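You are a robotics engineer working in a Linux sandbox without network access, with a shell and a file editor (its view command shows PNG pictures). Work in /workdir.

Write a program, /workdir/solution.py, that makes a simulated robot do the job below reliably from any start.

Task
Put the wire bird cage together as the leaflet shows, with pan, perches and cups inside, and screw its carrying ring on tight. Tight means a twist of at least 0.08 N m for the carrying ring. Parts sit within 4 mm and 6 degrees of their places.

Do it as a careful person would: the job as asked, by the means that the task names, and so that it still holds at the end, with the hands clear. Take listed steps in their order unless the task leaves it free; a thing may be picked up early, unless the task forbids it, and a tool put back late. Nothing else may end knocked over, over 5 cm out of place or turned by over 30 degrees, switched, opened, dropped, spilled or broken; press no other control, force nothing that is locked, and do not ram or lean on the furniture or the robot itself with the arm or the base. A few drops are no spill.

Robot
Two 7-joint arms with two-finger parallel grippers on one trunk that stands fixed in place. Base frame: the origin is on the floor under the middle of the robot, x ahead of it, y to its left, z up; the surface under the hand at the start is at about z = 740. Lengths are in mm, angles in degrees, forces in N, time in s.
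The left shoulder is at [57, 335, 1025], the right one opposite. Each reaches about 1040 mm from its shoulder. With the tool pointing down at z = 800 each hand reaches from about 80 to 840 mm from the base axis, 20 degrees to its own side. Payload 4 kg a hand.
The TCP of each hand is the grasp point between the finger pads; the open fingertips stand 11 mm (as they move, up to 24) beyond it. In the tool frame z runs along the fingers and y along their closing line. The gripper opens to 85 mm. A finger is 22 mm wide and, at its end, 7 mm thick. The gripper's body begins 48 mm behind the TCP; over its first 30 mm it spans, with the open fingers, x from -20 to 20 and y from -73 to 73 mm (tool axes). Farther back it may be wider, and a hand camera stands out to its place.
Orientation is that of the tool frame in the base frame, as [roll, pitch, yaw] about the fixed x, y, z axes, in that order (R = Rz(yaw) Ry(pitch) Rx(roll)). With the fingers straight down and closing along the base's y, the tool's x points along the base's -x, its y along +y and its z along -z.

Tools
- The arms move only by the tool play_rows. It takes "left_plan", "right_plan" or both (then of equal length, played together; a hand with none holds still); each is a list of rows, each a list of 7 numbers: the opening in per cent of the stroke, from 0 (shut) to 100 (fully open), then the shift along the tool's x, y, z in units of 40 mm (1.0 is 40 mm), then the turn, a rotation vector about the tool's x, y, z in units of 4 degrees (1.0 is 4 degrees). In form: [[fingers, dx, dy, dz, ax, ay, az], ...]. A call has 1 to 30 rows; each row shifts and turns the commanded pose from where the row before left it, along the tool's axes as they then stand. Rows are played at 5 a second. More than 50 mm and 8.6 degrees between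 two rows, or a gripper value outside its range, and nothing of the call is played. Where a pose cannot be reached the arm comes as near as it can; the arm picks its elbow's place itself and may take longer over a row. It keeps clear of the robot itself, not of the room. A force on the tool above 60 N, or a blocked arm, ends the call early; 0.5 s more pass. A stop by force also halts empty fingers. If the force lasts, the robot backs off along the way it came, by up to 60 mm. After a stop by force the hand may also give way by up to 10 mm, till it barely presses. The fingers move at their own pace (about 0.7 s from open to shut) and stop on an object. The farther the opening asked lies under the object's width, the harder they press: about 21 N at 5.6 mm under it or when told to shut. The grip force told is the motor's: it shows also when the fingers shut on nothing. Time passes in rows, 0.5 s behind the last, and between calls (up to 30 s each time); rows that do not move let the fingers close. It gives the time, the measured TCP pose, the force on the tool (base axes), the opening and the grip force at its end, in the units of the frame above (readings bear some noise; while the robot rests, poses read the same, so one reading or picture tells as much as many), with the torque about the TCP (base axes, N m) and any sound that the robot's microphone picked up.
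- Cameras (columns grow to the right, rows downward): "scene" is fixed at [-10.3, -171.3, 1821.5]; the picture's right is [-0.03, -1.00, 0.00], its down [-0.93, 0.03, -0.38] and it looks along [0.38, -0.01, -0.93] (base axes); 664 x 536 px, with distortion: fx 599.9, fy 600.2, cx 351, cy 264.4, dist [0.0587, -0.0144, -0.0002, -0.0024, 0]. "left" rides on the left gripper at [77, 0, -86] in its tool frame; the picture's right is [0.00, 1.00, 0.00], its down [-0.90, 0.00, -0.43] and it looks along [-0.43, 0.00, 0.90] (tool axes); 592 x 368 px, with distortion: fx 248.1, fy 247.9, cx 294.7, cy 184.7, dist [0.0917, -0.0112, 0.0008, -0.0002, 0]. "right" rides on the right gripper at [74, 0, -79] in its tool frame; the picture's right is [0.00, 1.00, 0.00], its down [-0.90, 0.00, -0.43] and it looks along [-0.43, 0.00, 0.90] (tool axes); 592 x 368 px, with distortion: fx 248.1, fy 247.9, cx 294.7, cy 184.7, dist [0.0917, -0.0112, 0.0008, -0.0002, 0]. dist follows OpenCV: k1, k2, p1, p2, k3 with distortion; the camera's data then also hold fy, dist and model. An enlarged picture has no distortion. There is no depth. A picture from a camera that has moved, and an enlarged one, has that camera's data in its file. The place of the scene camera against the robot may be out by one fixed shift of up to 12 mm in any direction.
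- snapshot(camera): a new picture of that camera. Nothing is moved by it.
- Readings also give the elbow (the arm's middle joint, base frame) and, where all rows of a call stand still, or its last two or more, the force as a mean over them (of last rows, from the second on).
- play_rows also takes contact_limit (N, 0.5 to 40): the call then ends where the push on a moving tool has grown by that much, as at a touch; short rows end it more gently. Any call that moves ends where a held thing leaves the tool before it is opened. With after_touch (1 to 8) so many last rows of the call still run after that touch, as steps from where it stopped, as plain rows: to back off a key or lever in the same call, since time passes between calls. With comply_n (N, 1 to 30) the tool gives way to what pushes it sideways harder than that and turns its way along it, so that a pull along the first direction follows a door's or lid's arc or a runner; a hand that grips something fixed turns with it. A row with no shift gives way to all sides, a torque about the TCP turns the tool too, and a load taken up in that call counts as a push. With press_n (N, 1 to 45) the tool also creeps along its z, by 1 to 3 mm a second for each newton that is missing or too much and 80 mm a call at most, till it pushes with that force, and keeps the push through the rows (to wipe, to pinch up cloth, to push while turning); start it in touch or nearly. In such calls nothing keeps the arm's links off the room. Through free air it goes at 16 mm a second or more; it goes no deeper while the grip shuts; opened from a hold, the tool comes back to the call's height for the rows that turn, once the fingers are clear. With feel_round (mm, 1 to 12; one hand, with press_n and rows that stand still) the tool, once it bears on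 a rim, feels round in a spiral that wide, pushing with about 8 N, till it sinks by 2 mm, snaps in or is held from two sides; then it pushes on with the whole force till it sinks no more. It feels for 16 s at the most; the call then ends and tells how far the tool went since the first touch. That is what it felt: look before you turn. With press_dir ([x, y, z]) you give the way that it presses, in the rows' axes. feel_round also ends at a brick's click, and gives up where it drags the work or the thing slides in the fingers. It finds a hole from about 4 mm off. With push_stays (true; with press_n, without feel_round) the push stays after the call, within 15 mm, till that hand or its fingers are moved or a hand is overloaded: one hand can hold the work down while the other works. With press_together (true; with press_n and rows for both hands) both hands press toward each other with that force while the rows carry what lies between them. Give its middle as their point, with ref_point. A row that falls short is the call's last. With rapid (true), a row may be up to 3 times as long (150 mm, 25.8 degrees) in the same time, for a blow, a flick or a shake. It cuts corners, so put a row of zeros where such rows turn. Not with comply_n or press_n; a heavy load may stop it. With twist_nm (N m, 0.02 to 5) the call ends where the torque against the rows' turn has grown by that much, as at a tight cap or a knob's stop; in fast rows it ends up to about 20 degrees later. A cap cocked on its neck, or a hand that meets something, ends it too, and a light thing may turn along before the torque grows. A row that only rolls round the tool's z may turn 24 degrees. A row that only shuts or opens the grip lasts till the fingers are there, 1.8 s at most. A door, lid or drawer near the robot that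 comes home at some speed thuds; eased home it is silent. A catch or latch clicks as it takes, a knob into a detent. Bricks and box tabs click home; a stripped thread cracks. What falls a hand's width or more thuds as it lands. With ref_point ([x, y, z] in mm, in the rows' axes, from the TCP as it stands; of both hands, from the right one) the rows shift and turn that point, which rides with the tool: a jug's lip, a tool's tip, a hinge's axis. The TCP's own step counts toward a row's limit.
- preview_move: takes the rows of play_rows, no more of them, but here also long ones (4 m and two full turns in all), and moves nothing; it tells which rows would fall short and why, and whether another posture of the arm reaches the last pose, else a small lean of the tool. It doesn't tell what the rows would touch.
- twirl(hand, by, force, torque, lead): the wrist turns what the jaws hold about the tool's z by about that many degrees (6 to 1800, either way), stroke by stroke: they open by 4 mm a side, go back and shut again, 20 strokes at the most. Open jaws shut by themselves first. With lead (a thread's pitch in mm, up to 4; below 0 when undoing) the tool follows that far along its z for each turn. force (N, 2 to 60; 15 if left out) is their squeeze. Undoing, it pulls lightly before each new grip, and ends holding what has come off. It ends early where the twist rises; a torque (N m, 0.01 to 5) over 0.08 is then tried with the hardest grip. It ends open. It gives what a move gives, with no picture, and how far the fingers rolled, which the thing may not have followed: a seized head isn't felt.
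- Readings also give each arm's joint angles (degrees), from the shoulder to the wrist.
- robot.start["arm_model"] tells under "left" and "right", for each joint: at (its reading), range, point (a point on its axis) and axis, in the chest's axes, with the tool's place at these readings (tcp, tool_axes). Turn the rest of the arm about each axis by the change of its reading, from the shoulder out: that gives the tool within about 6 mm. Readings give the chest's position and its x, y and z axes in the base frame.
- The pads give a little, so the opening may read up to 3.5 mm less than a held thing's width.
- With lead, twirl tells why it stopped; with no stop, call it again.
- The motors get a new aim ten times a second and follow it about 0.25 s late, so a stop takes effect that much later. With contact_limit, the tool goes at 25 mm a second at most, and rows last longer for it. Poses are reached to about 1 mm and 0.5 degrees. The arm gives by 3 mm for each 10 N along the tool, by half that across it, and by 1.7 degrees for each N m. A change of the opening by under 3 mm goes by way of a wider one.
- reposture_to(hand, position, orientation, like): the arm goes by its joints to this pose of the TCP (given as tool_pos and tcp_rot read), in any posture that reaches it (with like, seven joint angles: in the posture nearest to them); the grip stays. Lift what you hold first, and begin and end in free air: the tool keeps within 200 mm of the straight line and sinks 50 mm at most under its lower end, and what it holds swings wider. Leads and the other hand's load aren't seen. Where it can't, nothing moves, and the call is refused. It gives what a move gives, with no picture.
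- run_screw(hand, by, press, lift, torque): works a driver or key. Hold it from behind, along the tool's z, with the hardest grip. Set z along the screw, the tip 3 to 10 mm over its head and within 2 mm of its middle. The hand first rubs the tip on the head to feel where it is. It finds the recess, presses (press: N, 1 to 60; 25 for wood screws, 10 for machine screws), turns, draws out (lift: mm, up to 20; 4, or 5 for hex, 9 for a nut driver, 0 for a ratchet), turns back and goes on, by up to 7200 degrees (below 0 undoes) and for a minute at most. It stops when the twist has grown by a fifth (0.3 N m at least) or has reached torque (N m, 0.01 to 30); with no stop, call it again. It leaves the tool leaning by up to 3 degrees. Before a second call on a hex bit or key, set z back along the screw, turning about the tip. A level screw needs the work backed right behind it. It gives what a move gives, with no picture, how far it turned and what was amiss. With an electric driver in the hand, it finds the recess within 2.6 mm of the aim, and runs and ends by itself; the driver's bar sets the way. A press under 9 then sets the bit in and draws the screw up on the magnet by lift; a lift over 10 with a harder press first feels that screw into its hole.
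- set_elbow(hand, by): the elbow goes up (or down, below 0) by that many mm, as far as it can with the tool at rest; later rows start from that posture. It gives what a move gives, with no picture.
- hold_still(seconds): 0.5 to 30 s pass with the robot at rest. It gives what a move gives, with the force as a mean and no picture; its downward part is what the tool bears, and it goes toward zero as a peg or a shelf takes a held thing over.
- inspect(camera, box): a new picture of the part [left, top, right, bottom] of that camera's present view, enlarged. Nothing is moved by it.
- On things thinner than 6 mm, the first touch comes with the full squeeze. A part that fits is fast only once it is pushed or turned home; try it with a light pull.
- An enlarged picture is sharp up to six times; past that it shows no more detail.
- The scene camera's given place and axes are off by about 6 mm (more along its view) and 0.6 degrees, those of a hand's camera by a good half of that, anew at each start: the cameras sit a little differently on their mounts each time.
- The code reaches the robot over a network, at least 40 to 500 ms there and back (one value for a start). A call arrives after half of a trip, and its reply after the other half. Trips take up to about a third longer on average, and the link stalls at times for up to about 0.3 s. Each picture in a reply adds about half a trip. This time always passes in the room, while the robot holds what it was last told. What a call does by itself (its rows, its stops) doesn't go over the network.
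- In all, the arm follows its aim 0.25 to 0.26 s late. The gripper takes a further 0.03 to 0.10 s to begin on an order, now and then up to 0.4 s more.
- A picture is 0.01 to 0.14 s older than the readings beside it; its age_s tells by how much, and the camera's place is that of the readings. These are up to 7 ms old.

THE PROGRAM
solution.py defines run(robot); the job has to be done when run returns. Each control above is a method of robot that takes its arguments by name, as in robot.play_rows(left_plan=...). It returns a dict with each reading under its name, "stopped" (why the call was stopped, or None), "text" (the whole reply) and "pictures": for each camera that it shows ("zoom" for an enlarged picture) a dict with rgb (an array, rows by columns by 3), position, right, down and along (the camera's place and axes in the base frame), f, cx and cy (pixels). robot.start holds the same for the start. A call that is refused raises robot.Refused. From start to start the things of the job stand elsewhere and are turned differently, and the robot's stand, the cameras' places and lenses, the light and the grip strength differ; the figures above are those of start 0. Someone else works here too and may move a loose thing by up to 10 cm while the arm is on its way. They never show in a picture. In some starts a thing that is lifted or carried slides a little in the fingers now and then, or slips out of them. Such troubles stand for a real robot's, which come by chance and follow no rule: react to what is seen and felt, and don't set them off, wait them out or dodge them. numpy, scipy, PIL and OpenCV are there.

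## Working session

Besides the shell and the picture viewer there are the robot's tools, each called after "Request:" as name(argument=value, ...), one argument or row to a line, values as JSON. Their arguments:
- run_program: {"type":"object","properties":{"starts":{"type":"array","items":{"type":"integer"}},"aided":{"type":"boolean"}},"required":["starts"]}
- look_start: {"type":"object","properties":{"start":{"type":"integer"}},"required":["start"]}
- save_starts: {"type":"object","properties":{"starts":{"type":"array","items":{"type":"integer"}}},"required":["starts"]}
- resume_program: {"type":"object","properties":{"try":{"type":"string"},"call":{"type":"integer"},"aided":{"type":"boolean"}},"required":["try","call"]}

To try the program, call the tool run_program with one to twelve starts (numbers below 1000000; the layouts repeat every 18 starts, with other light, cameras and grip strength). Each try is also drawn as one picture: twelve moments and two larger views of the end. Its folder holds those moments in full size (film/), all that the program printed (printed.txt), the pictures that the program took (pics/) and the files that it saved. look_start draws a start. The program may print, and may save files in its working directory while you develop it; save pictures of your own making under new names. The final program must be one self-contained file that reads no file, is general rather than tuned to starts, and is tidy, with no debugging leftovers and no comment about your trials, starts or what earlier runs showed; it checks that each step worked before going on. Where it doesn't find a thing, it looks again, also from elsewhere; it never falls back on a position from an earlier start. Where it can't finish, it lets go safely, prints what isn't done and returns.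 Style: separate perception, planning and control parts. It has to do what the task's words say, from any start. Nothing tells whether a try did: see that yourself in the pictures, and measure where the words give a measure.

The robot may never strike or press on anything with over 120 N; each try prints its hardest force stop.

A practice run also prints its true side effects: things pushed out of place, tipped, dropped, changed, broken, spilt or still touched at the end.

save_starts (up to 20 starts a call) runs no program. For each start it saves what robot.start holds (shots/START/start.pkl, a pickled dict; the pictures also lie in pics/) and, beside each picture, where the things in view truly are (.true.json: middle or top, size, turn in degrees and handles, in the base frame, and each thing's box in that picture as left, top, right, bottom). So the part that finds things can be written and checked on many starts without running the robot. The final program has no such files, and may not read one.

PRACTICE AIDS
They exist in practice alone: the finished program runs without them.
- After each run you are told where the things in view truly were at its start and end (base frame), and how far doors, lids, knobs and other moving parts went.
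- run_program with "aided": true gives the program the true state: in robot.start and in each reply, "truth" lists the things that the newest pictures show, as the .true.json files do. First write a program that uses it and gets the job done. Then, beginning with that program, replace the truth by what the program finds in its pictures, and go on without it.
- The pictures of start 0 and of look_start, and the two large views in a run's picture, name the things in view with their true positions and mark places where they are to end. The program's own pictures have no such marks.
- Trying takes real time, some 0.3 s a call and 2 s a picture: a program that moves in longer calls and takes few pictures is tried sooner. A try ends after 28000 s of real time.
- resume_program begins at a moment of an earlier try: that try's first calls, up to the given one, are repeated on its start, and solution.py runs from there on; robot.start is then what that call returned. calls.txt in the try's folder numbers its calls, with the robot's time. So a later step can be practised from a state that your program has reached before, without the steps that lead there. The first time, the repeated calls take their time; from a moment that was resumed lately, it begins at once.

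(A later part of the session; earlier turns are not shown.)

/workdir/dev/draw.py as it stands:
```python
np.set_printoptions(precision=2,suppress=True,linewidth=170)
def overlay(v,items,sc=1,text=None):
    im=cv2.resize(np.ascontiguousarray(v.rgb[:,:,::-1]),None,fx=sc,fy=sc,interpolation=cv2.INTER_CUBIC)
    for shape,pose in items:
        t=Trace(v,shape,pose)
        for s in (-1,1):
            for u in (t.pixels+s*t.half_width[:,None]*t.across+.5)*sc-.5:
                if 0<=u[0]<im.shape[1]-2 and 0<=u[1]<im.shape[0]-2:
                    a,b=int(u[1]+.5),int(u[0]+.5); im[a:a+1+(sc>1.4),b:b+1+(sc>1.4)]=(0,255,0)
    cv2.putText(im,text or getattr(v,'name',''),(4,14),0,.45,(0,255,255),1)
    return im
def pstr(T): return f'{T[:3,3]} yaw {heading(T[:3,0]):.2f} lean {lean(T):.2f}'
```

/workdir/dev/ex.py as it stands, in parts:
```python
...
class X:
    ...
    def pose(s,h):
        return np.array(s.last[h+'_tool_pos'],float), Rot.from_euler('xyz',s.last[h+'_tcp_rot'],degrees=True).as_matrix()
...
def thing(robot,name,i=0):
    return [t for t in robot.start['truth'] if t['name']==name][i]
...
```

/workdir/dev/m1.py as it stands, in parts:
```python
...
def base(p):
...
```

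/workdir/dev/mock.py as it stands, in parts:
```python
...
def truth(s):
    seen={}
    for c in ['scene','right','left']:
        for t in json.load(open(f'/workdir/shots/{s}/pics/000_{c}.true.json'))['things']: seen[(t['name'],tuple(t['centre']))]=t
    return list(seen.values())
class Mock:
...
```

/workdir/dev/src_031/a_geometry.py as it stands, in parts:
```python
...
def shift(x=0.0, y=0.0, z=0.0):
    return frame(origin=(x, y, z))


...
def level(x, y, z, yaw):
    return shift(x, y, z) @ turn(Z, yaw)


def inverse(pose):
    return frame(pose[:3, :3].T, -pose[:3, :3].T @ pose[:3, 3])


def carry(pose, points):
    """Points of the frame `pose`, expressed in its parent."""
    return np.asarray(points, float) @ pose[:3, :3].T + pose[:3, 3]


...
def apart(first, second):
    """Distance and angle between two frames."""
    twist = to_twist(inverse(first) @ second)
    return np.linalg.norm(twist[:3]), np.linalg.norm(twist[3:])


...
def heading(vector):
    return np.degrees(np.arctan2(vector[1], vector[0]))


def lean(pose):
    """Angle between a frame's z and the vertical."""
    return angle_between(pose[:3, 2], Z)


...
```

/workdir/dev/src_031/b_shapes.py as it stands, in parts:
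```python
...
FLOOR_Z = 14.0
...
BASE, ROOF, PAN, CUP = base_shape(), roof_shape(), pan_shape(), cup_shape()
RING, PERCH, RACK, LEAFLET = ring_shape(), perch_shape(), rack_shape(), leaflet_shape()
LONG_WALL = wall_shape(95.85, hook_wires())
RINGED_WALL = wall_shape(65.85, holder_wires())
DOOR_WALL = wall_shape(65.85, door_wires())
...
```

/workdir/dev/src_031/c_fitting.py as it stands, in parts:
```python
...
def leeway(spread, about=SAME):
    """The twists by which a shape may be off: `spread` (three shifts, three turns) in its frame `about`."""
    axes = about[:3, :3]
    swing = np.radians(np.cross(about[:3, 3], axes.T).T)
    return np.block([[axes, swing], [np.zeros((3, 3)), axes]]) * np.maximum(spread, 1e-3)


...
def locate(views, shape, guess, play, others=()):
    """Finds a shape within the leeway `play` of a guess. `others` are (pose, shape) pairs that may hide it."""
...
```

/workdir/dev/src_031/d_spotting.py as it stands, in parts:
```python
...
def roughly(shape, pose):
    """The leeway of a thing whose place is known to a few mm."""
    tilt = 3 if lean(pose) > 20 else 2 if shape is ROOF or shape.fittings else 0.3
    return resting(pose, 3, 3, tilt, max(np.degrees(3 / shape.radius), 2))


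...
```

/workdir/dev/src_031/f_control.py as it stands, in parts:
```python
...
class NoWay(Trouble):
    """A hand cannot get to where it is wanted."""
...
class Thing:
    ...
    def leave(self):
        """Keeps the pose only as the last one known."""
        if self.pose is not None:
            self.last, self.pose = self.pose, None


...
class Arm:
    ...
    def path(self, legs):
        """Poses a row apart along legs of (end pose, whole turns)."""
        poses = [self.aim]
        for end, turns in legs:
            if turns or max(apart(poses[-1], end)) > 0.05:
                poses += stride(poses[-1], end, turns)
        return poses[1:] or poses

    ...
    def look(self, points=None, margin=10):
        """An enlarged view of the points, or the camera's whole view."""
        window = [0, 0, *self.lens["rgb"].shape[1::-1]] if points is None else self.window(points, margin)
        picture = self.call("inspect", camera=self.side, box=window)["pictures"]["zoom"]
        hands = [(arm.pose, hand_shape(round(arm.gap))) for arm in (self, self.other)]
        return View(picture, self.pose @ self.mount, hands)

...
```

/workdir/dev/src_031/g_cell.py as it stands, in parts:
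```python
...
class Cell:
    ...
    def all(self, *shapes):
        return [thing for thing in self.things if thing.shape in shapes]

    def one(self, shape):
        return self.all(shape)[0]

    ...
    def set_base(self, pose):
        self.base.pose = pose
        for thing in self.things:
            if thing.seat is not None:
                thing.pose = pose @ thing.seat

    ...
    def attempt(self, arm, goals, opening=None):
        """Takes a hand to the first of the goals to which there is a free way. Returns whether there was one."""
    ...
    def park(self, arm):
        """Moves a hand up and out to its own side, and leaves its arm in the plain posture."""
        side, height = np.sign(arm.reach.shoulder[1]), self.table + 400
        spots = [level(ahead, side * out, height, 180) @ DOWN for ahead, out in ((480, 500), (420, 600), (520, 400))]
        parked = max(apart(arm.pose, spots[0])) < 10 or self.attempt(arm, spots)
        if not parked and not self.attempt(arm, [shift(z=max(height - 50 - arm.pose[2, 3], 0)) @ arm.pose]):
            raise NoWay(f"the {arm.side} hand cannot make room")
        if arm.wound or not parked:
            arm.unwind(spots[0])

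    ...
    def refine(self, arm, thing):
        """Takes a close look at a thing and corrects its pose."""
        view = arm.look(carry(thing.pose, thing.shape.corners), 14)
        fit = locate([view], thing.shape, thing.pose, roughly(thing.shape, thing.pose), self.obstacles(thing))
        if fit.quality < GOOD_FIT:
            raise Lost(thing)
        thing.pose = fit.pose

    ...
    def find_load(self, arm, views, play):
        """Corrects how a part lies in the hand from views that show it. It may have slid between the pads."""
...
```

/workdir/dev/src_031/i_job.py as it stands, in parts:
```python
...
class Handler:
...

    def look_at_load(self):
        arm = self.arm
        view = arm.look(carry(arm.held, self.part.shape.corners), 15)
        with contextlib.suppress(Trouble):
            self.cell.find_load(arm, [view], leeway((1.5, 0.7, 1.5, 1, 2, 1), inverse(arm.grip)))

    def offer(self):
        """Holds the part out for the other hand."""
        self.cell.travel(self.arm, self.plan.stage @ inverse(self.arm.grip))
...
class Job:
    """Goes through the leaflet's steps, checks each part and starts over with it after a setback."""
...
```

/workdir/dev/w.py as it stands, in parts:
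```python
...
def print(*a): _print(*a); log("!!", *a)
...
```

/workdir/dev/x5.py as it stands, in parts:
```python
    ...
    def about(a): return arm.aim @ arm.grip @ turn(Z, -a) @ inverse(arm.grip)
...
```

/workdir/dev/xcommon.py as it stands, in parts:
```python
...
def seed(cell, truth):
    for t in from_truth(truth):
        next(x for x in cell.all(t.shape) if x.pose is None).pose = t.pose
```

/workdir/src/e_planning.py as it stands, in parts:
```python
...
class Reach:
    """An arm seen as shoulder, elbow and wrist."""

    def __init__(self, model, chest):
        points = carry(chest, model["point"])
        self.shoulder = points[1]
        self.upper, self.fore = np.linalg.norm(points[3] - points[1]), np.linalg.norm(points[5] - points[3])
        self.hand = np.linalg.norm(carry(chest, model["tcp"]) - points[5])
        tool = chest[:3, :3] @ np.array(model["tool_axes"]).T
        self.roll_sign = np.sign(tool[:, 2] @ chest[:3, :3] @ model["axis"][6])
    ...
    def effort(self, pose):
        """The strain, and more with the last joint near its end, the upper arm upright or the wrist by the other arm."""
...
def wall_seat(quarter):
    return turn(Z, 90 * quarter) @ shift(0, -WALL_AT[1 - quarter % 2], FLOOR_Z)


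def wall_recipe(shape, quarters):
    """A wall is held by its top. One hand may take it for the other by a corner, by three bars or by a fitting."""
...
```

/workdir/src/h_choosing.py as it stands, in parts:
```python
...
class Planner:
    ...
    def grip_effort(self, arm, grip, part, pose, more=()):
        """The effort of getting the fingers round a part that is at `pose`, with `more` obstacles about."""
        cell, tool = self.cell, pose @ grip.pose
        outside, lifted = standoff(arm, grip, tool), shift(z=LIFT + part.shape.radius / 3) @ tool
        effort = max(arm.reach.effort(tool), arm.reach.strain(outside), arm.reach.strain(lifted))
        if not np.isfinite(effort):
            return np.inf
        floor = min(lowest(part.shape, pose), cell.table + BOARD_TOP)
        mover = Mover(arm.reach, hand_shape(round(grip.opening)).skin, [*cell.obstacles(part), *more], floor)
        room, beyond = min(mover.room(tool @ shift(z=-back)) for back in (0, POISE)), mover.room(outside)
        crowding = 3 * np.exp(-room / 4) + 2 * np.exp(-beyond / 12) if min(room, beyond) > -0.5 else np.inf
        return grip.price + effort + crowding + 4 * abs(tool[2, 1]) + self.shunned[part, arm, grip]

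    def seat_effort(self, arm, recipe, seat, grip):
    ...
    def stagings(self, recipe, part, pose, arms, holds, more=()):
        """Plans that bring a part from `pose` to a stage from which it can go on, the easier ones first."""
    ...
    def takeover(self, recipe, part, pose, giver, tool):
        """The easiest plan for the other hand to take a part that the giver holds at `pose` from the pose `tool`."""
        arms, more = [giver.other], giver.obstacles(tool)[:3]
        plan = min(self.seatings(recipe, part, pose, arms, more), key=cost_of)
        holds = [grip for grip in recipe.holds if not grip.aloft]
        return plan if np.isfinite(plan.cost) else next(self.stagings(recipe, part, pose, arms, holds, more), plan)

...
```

```bash
cd /workdir/dev; cat > t4.py <<'PYEOF'
# list the staging options for the ringed wall of layout 2
import mock; from mock import *
import lib
lib.locate=locate; lib.say=lib.log=log
for n in map(int,sys.argv[1:]):
    r=Mock(n); job=Job(r); cell=job.cell
    seed(cell,truth(n))
    for t in cell.things:
        if t.pose is None: t.pose={LEAFLET:level(800,-150,740,-90),RING:level(420,-720,740,30)}[t.shape]
    pan=cell.one(PAN); pan.leave(); pan.seat=shift(z=FLOOR_Z)
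    for w,q in zip(cell.all(LONG_WALL),(0,2)): w.leave(); w.seat=wall_seat(q)
    ends=job.planner.ends()
    d=cell.one(DOOR_WALL); d.leave(); d.seat=wall_seat(ends[0][0])
    cell.set_base(cell.base.pose)
    part=cell.one(RINGED_WALL); rec=wall_recipe(RINGED_WALL,ends[1])
    print(n,'shoulder',cell.arms[0].reach.shoulder.round(),'hand',cell.arms[0].reach.hand, ends, 'base',cell.base.pose[:3,3].round(), heading(cell.base.pose[:3,0]),'wall',part.pose[:3,3].round())
    for arm in cell.arms:
        print(arm.side,[(i,round(e,2)) for i,g in enumerate(rec.holds) if np.isfinite(e:=job.planner.grip_effort(arm,g,part,part.pose))])
    t0=time.time()
    for p in itertools.islice(job.planner.stagings(rec,part,part.pose,cell.arms,rec.holds),25):
        tool=p.stage@p.grip.pose
        later=job.planner.takeover(rec,part,p.stage,p.arm,tool)
        print(p.arm.side,rec.holds.index(p.grip),round(p.cost,2),p.stage[:3,3].round(),round(heading(p.stage[:3,0])),round(lean(p.stage)),'toolz',tool[:3,2].round(2),'eff',[round(p.arm.reach.effort(tool@shift(z=-b)),2) for b in (0,60)],'later',rec.grips.index(later.grip),round(later.cost,2))
    print(time.time()-t0)
PYEOF
python3 t4.py 2 56 74
```

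```text
2 shoulder [  65.  333. 1025.] hand 309.50040387702245 [(1, 3), (1, 3)] base [449. -84. 740.] -91.0 wall [220.  11. 741.]
left [(8, np.float64(2.08)), (9, np.float64(3.29)), (13, np.float64(2.3)), (14, np.float64(2.39)), (19, np.float64(3.76))]
right [(8, np.float64(2.09)), (9, np.float64(3.38)), (13, np.float64(2.56)), (14, np.float64(2.01)), (19, np.float64(2.63))]
right 14 5.26 [380. 200. 980.] -150 30 toolz [-0.5   0.87 -0.  ] eff [np.float64(0.0), np.float64(0.0)] later 0 2.86
right 14 4.63 [480.   0. 980.] 180 30 toolz [ 0.  1. -0.] eff [np.float64(0.0), np.float64(0.0)] later 0 2.22
right 14 4.91 [380. 200. 980.] 180 30 toolz [ 0.  1. -0.] eff [np.float64(0.0), np.float64(0.01)] later 0 2.5
right 14 4.76 [480. 200. 980.] 180 30 toolz [ 0.  1. -0.] eff [np.float64(0.0), np.float64(0.0)] later 0 2.33
right 14 4.96 [480. 200. 980.] -150 30 toolz [-0.5   0.87 -0.  ] eff [np.float64(0.0), np.float64(0.02)] later 0 2.51
right 8 4.88 [380.   0. 980.] 180 30 toolz [ 0.  1. -0.] eff [np.float64(0.0), np.float64(0.0)] later 0 2.42
left 8 5.03 [480.   0. 980.] 0 30 toolz [ 0. -1. -0.] eff [np.float64(0.0), np.float64(0.0)] later 4 2.55
left 8 5.65 [ 380. -200.  980.] -30 30 toolz [-0.5  -0.87 -0.  ] eff [np.float64(0.0), np.float64(0.0)] later 4 3.18
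left 8 5.06 [380. 200. 860.] 0 30 toolz [ 0. -1. -0.] eff [np.float64(0.04), np.float64(0.0)] later 4 2.59
right 8 4.98 [380. 200. 980.] 180 30 toolz [ 0.  1. -0.] eff [np.float64(0.0), np.float64(0.0)] later 0 2.5
right 8 5.34 [380. 200. 980.] -150 30 toolz [-0.5   0.87 -0.  ] eff [np.float64(0.0), np.float64(0.0)] later 0 2.86
left 8 5.2 [ 380. -200.  980.] 0 30 toolz [ 0. -1. -0.] eff [np.float64(0.0), np.float64(0.01)] later 4 2.71
right 14 5.04 [480. 200. 980.] 150 30 toolz [ 0.5   0.87 -0.  ] eff [np.float64(0.0), np.float64(0.05)] later 1 2.55
right 8 4.71 [480.   0. 980.] 180 30 toolz [ 0.  1. -0.] eff [np.float64(0.0), np.float64(0.0)] later 0 2.22
left 8 5.08 [480. 200. 860.] 0 30 toolz [ 0. -1. -0.] eff [np.float64(0.0), np.float64(0.03)] later 4 2.58
left 8 5.06 [ 480. -200.  980.] 0 30 toolz [ 0. -1. -0.] eff [np.float64(0.0), np.float64(0.0)] later 4 2.56
right 8 4.84 [480. 200. 980.] 180 30 toolz [ 0.  1. -0.] eff [np.float64(0.0), np.float64(0.0)] later 0 2.33
right 8 5.15 [480. 200. 980.] 150 30 toolz [ 0.5   0.87 -0.  ] eff [np.float64(0.0), np.float64(0.0)] later 1 2.64
left 8 5.36 [ 480. -200.  980.] -30 30 toolz [-0.5  -0.87 -0.  ] eff [np.float64(0.0), np.float64(0.02)] later 4 2.84
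left 8 5.91 [ 480. -200.  980.] 30 30 toolz [ 0.5  -0.87 -0.  ] eff [np.float64(0.0), np.float64(0.06)] later 5 3.35
right 8 5.64 [480. 200. 980.] 120 30 toolz [ 0.87  0.5  -0.  ] eff [np.float64(0.0), np.float64(0.07)] later 3 3.06
right 8 5.2 [ 480. -200.  980.] 150 30 toolz [ 0.5   0.87 -0.  ] eff [np.float64(0.06), np.float64(0.06)] later 2 2.62
right 14 4.77 [ 380. -200.  980.] 180 30 toolz [ 0.  1. -0.] eff [np.float64(0.09), np.float64(0.2)] later 0 2.16
right 14 5.31 [480. 200. 860.] 120 30 toolz [ 0.87  0.5  -0.  ] eff [np.float64(0.01), np.float64(0.21)] later 1 2.69
right 14 5.76 [480. 200. 980.] 120 30 toolz [ 0.87  0.5  -0.  ] eff [np.float64(0.01), np.float64(0.21)] later 3 3.12
9.478928804397583
56 shoulder [  63.  334. 1025.] hand 309.50016155087224 [(1, 3), (1, 3)] base [449. -84. 740.] -91.0 wall [220.  11. 741.]
left [(8, np.float64(2.07)), (9, np.float64(3.29)), (13, np.float64(2.28)), (14, np.float64(2.37)), (19, np.float64(3.71))]
right [(8, np.float64(2.09)), (9, np.float64(3.37)), (13, np.float64(2.55)), (14, np.float64(2.01)), (19, np.float64(2.63))]
right 14 5.26 [380. 200. 980.] -150 30 toolz [-0.5   0.87 -0.  ] eff [np.float64(0.0), np.float64(0.0)] later 0 2.85
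right 14 4.63 [480.   0. 980.] 180 30 toolz [ 0.  1. -0.] eff [np.float64(0.0), np.float64(0.0)] later 0 2.22
right 14 4.91 [380. 200. 980.] 180 30 toolz [ 0.  1. -0.] eff [np.float64(0.0), np.float64(0.01)] later 0 2.5
right 14 4.76 [480. 200. 980.] 180 30 toolz [ 0.  1. -0.] eff [np.float64(0.0), np.float64(0.0)] later 0 2.32
right 14 4.96 [480. 200. 980.] -150 30 toolz [-0.5   0.87 -0.  ] eff [np.float64(0.0), np.float64(0.02)] later 0 2.5
right 8 4.87 [380.   0. 980.] 180 30 toolz [ 0.  1. -0.] eff [np.float64(0.0), np.float64(0.0)] later 0 2.42
left 8 5.02 [480.   0. 980.] 0 30 toolz [ 0. -1. -0.] eff [np.float64(0.0), np.float64(0.0)] later 4 2.55
left 8 5.65 [ 380. -200.  980.] -30 30 toolz [-0.5  -0.87 -0.  ] eff [np.float64(0.0), np.float64(0.0)] later 4 3.18
left 8 5.06 [380. 200. 860.] 0 30 toolz [ 0. -1. -0.] eff [np.float64(0.04), np.float64(0.0)] later 4 2.59
left 8 5.19 [ 380. -200.  980.] 0 30 toolz [ 0. -1. -0.] eff [np.float64(0.0), np.float64(0.01)] later 4 2.71
right 8 4.98 [380. 200. 980.] 180 30 toolz [ 0.  1. -0.] eff [np.float64(0.0), np.float64(0.0)] later 0 2.5
right 8 5.33 [380. 200. 980.] -150 30 toolz [-0.5   0.87 -0.  ] eff [np.float64(0.0), np.float64(0.0)] later 0 2.85
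right 14 5.04 [480. 200. 980.] 150 30 toolz [ 0.5   0.87 -0.  ] eff [np.float64(0.0), np.float64(0.05)] later 1 2.55
right 8 4.71 [480.   0. 980.] 180 30 toolz [ 0.  1. -0.] eff [np.float64(0.0), np.float64(0.0)] later 0 2.22
left 8 5.08 [480. 200. 860.] 0 30 toolz [ 0. -1. -0.] eff [np.float64(0.0), np.float64(0.03)] later 4 2.58
left 8 5.06 [ 480. -200.  980.] 0 30 toolz [ 0. -1. -0.] eff [np.float64(0.0), np.float64(0.0)] later 4 2.56
right 8 4.83 [480. 200. 980.] 180 30 toolz [ 0.  1. -0.] eff [np.float64(0.0), np.float64(0.0)] later 0 2.32
right 8 5.15 [480. 200. 980.] 150 30 toolz [ 0.5   0.87 -0.  ] eff [np.float64(0.0), np.float64(0.0)] later 1 2.64
left 8 5.36 [ 480. -200.  980.] -30 30 toolz [-0.5  -0.87 -0.  ] eff [np.float64(0.0), np.float64(0.02)] later 4 2.84
left 8 5.91 [ 480. -200.  980.] 30 30 toolz [ 0.5  -0.87 -0.  ] eff [np.float64(0.0), np.float64(0.05)] later 5 3.36
right 8 5.62 [480. 200. 980.] 120 30 toolz [ 0.87  0.5  -0.  ] eff [np.float64(0.0), np.float64(0.07)] later 3 3.04
right 8 5.2 [ 480. -200.  980.] 150 30 toolz [ 0.5   0.87 -0.  ] eff [np.float64(0.06), np.float64(0.06)] later 2 2.62
right 14 4.78 [ 380. -200.  980.] 180 30 toolz [ 0.  1. -0.] eff [np.float64(0.09), np.float64(0.2)] later 0 2.16
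right 14 5.32 [480. 200. 860.] 120 30 toolz [ 0.87  0.5  -0.  ] eff [np.float64(0.01), np.float64(0.21)] later 1 2.7
right 14 5.74 [480. 200. 980.] 120 30 toolz [ 0.87  0.5  -0.  ] eff [np.float64(0.01), np.float64(0.21)] later 3 3.1
9.167344570159912
74 shoulder [  62.  335. 1025.] hand 309.5000323101812 [(1, 3), (1, 3)] base [449. -84. 740.] -91.0 wall [220.  11. 741.]
left [(8, np.float64(2.08)), (9, np.float64(3.28)), (13, np.float64(2.27)), (14, np.float64(2.36)), (19, np.float64(3.69))]
right [(8, np.float64(2.09)), (9, np.float64(3.38)), (13, np.float64(2.56)), (14, np.float64(2.01)), (19, np.float64(2.63))]
right 14 5.25 [380. 200. 980.] -150 30 toolz [-0.5   0.87 -0.  ] eff [np.float64(0.0), np.float64(0.0)] later 0 2.85
right 14 4.63 [480.   0. 980.] 180 30 toolz [ 0.  1. -0.] eff [np.float64(0.0), np.float64(0.0)] later 0 2.22
right 14 4.91 [380. 200. 980.] 180 30 toolz [ 0.  1. -0.] eff [np.float64(0.0), np.float64(0.01)] later 0 2.49
right 14 4.76 [480. 200. 980.] 180 30 toolz [ 0.  1. -0.] eff [np.float64(0.0), np.float64(0.0)] later 0 2.32
right 14 4.95 [480. 200. 980.] -150 30 toolz [-0.5   0.87 -0.  ] eff [np.float64(0.0), np.float64(0.02)] later 0 2.5
right 8 4.87 [380.   0. 980.] 180 30 toolz [ 0.  1. -0.] eff [np.float64(0.0), np.float64(0.0)] later 0 2.41
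left 8 5.06 [380. 200. 860.] 0 30 toolz [ 0. -1. -0.] eff [np.float64(0.04), np.float64(0.0)] later 4 2.58
left 8 5.02 [480.   0. 980.] 0 30 toolz [ 0. -1. -0.] eff [np.float64(0.0), np.float64(0.0)] later 4 2.55
left 8 5.65 [ 380. -200.  980.] -30 30 toolz [-0.5  -0.87 -0.  ] eff [np.float64(0.0), np.float64(0.0)] later 4 3.18
left 8 5.19 [ 380. -200.  980.] 0 30 toolz [ 0. -1. -0.] eff [np.float64(0.0), np.float64(0.0)] later 4 2.71
right 8 4.97 [380. 200. 980.] 180 30 toolz [ 0.  1. -0.] eff [np.float64(0.0), np.float64(0.0)] later 0 2.49
right 8 5.33 [380. 200. 980.] -150 30 toolz [-0.5   0.87 -0.  ] eff [np.float64(0.0), np.float64(0.0)] later 0 2.85
right 14 5.04 [480. 200. 980.] 150 30 toolz [ 0.5   0.87 -0.  ] eff [np.float64(0.0), np.float64(0.05)] later 1 2.55
right 8 4.71 [480.   0. 980.] 180 30 toolz [ 0.  1. -0.] eff [np.float64(0.0), np.float64(0.0)] later 0 2.22
left 8 5.08 [480. 200. 860.] 0 30 toolz [ 0. -1. -0.] eff [np.float64(0.0), np.float64(0.03)] later 4 2.58
left 8 5.06 [ 480. -200.  980.] 0 30 toolz [ 0. -1. -0.] eff [np.float64(0.0), np.float64(0.0)] later 4 2.56
right 8 4.84 [480. 200. 980.] 180 30 toolz [ 0.  1. -0.] eff [np.float64(0.0), np.float64(0.0)] later 0 2.32
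right 8 5.15 [480. 200. 980.] 150 30 toolz [ 0.5   0.87 -0.  ] eff [np.float64(0.0), np.float64(0.0)] later 1 2.64
left 8 5.36 [ 480. -200.  980.] -30 30 toolz [-0.5  -0.87 -0.  ] eff [np.float64(0.0), np.float64(0.02)] later 4 2.84
left 8 5.89 [ 480. -200.  980.] 30 30 toolz [ 0.5  -0.87 -0.  ] eff [np.float64(0.0), np.float64(0.04)] later 5 3.35
right 8 5.61 [480. 200. 980.] 120 30 toolz [ 0.87  0.5  -0.  ] eff [np.float64(0.0), np.float64(0.07)] later 3 3.03
right 8 5.2 [ 480. -200.  980.] 150 30 toolz [ 0.5   0.87 -0.  ] eff [np.float64(0.06), np.float64(0.06)] later 2 2.62
right 14 4.78 [ 380. -200.  980.] 180 30 toolz [ 0.  1. -0.] eff [np.float64(0.09), np.float64(0.2)] later 0 2.16
right 14 5.33 [480. 200. 860.] 120 30 toolz [ 0.87  0.5  -0.  ] eff [np.float64(0.01), np.float64(0.21)] later 1 2.71
right 14 5.73 [480. 200. 980.] 120 30 toolz [ 0.87  0.5  -0.  ] eff [np.float64(0.01), np.float64(0.21)] later 3 3.09
9.531383752822876
```

```bash
cd /workdir; python3 - <<'PYEOF'
import sys
sys.path.insert(0,'/workdir/dev'); from p import sub
sub('h_choosing.py', '''        return grip.price + effort + crowding + 4 * abs(tool[2, 1]) + self.shunned[part, arm, grip]
''', '''        lopsided = 0 if more else 4 * abs(tool[2, 1])
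        return grip.price + effort + crowding + lopsided + self.shunned[part, arm, grip]
''')
sub('h_choosing.py', '''        """The effort of getting the fingers round a part that is at `pose`, with `more` obstacles about."""''',
 '''        """The effort of getting the fingers round a part at `pose`. `more` are the obstacles of an arm that holds it."""''')
sub('g_cell.py', '''        parked = max(apart(arm.pose, spots[0])) < 10 or self.attempt(arm, spots)
        if not parked and not self.attempt(arm, [shift(z=max(height - 50 - arm.pose[2, 3], 0)) @ arm.pose]):
            raise NoWay(f"the {arm.side} hand cannot make room")
''', '''        parked = max(apart(arm.pose, spots[0])) < 10 or self.attempt(arm, spots)
        raised = parked or self.attempt(arm, [shift(z=max(height - 50 - arm.pose[2, 3], 0)) @ arm.pose])
        if not raised and arm.pose[2, 3] < height - 110:
            raise NoWay(f"the {arm.side} hand cannot make room")
''')
sub('g_cell.py', '''        """Takes a close look at a thing and corrects its pose."""
        view = arm.look(carry(thing.pose, thing.shape.corners), 14)
        fit = locate(''', '''        """Takes a close look at a thing, which the other hand may be holding, and corrects its pose."""
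        view = arm.look(carry(thing.pose, thing.shape.corners), 14)
        if thing is arm.other.load:
            stance = inverse(arm.other.held) @ thing.pose
            self.find_load(arm.other, [view], roughly(thing.shape, thing.pose))
            thing.pose = arm.other.held @ stance
            return
        fit = locate(''')
sub('i_job.py', '''    def look_at_load(self):
        arm = self.arm
        view = arm.look(carry(arm.held, self.part.shape.corners), 15)
        with contextlib.suppress(Trouble):
            self.cell.find_load(arm, [view], leeway((1.5, 0.7, 1.5, 1, 2, 1), inverse(arm.grip)))
''', '''    def look_at_load(self):
        """Corrects how the part lies in the hand, unless it is a wall that the hand's camera sees edge-on."""
        arm, shape = self.arm, self.part.shape
        if not shape.fittings or abs((inverse(arm.grip) @ arm.mount)[1, 3]) > 30:
            view = arm.look(carry(arm.held, shape.corners), 15)
            with contextlib.suppress(Trouble):
                self.cell.find_load(arm, [view], leeway((1.5, 0.7, 1.5, 1, 2, 1), inverse(arm.grip)))
''')
PYEOF
grep -n "roughly(thing.shape, thing.pose)" src/*.py; cd dev; time python3 t3.py 2 11 56 2>&1 | grep -v Warn
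```

```text
src/g_cell.py:117:            self.find_load(arm.other, [view], roughly(thing.shape, thing.pose))
src/g_cell.py:120:        fit = locate([view], thing.shape, thing.pose, roughly(thing.shape, thing.pose), self.obstacles(thing))
  stopped = self.call("play_rows", **{f"{self.side}_plan": rows[:30]}, **options)["stopped"]
2 pan:r0/1.2 long:l4/0.4 long:l1/0.9 door:l0/0.4 ring:lH8/3.5 ->r4/0.9 perc:r0/1.4 perc:r0/1.4 cup:r0/0.0 cup:l0/0.4 roof:r0/0.1 carr:r0/0.5 t=408 calls=294 cpu=42
11 pan:r1/1.0 long:l0/0.7 long:lH2/1.2 ->r4/0.5 door:r1/0.8 ring:l5/0.9 perc:r0/1.5 perc:r0/1.5 cup:r0/0.0 cup:r0/0.4 roof:r1/0.2 carr:rH3/3.3 ->l-6/1.0 carr:r0/0.1 t=480 calls=325 cpu=63
56 pan:r0/1.2 long:l4/0.4 long:l1/0.9 door:l0/0.4 ring:lH8/3.5 ->r4/0.9 perc:r0/1.4 perc:r0/1.4 cup:r0/0.0 cup:l0/0.4 roof:r8/0.1 carr:r0/0.5 t=403 calls=293 cpu=42
real	2m28.359s
user	2m28.167s
sys	0m0.305s
```

```bash
cd /workdir; python3 - <<'PYEOF'
import sys
sys.path.insert(0,'/workdir/dev'); from p import sub
sub('g_cell.py', "self.find_load(arm.other, [view], roughly(thing.shape, thing.pose))", "self.find_load(arm.other, [view], roughly(thing.shape, arm.other.held))")
PYEOF
dev/build.sh dev/w.py; python3 dev/smoke.py 11 2>&1 | tail -3; cp -r src dev/src_032
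```

```text
2196 solution.py
smoke ended 379 calls 540 s
```

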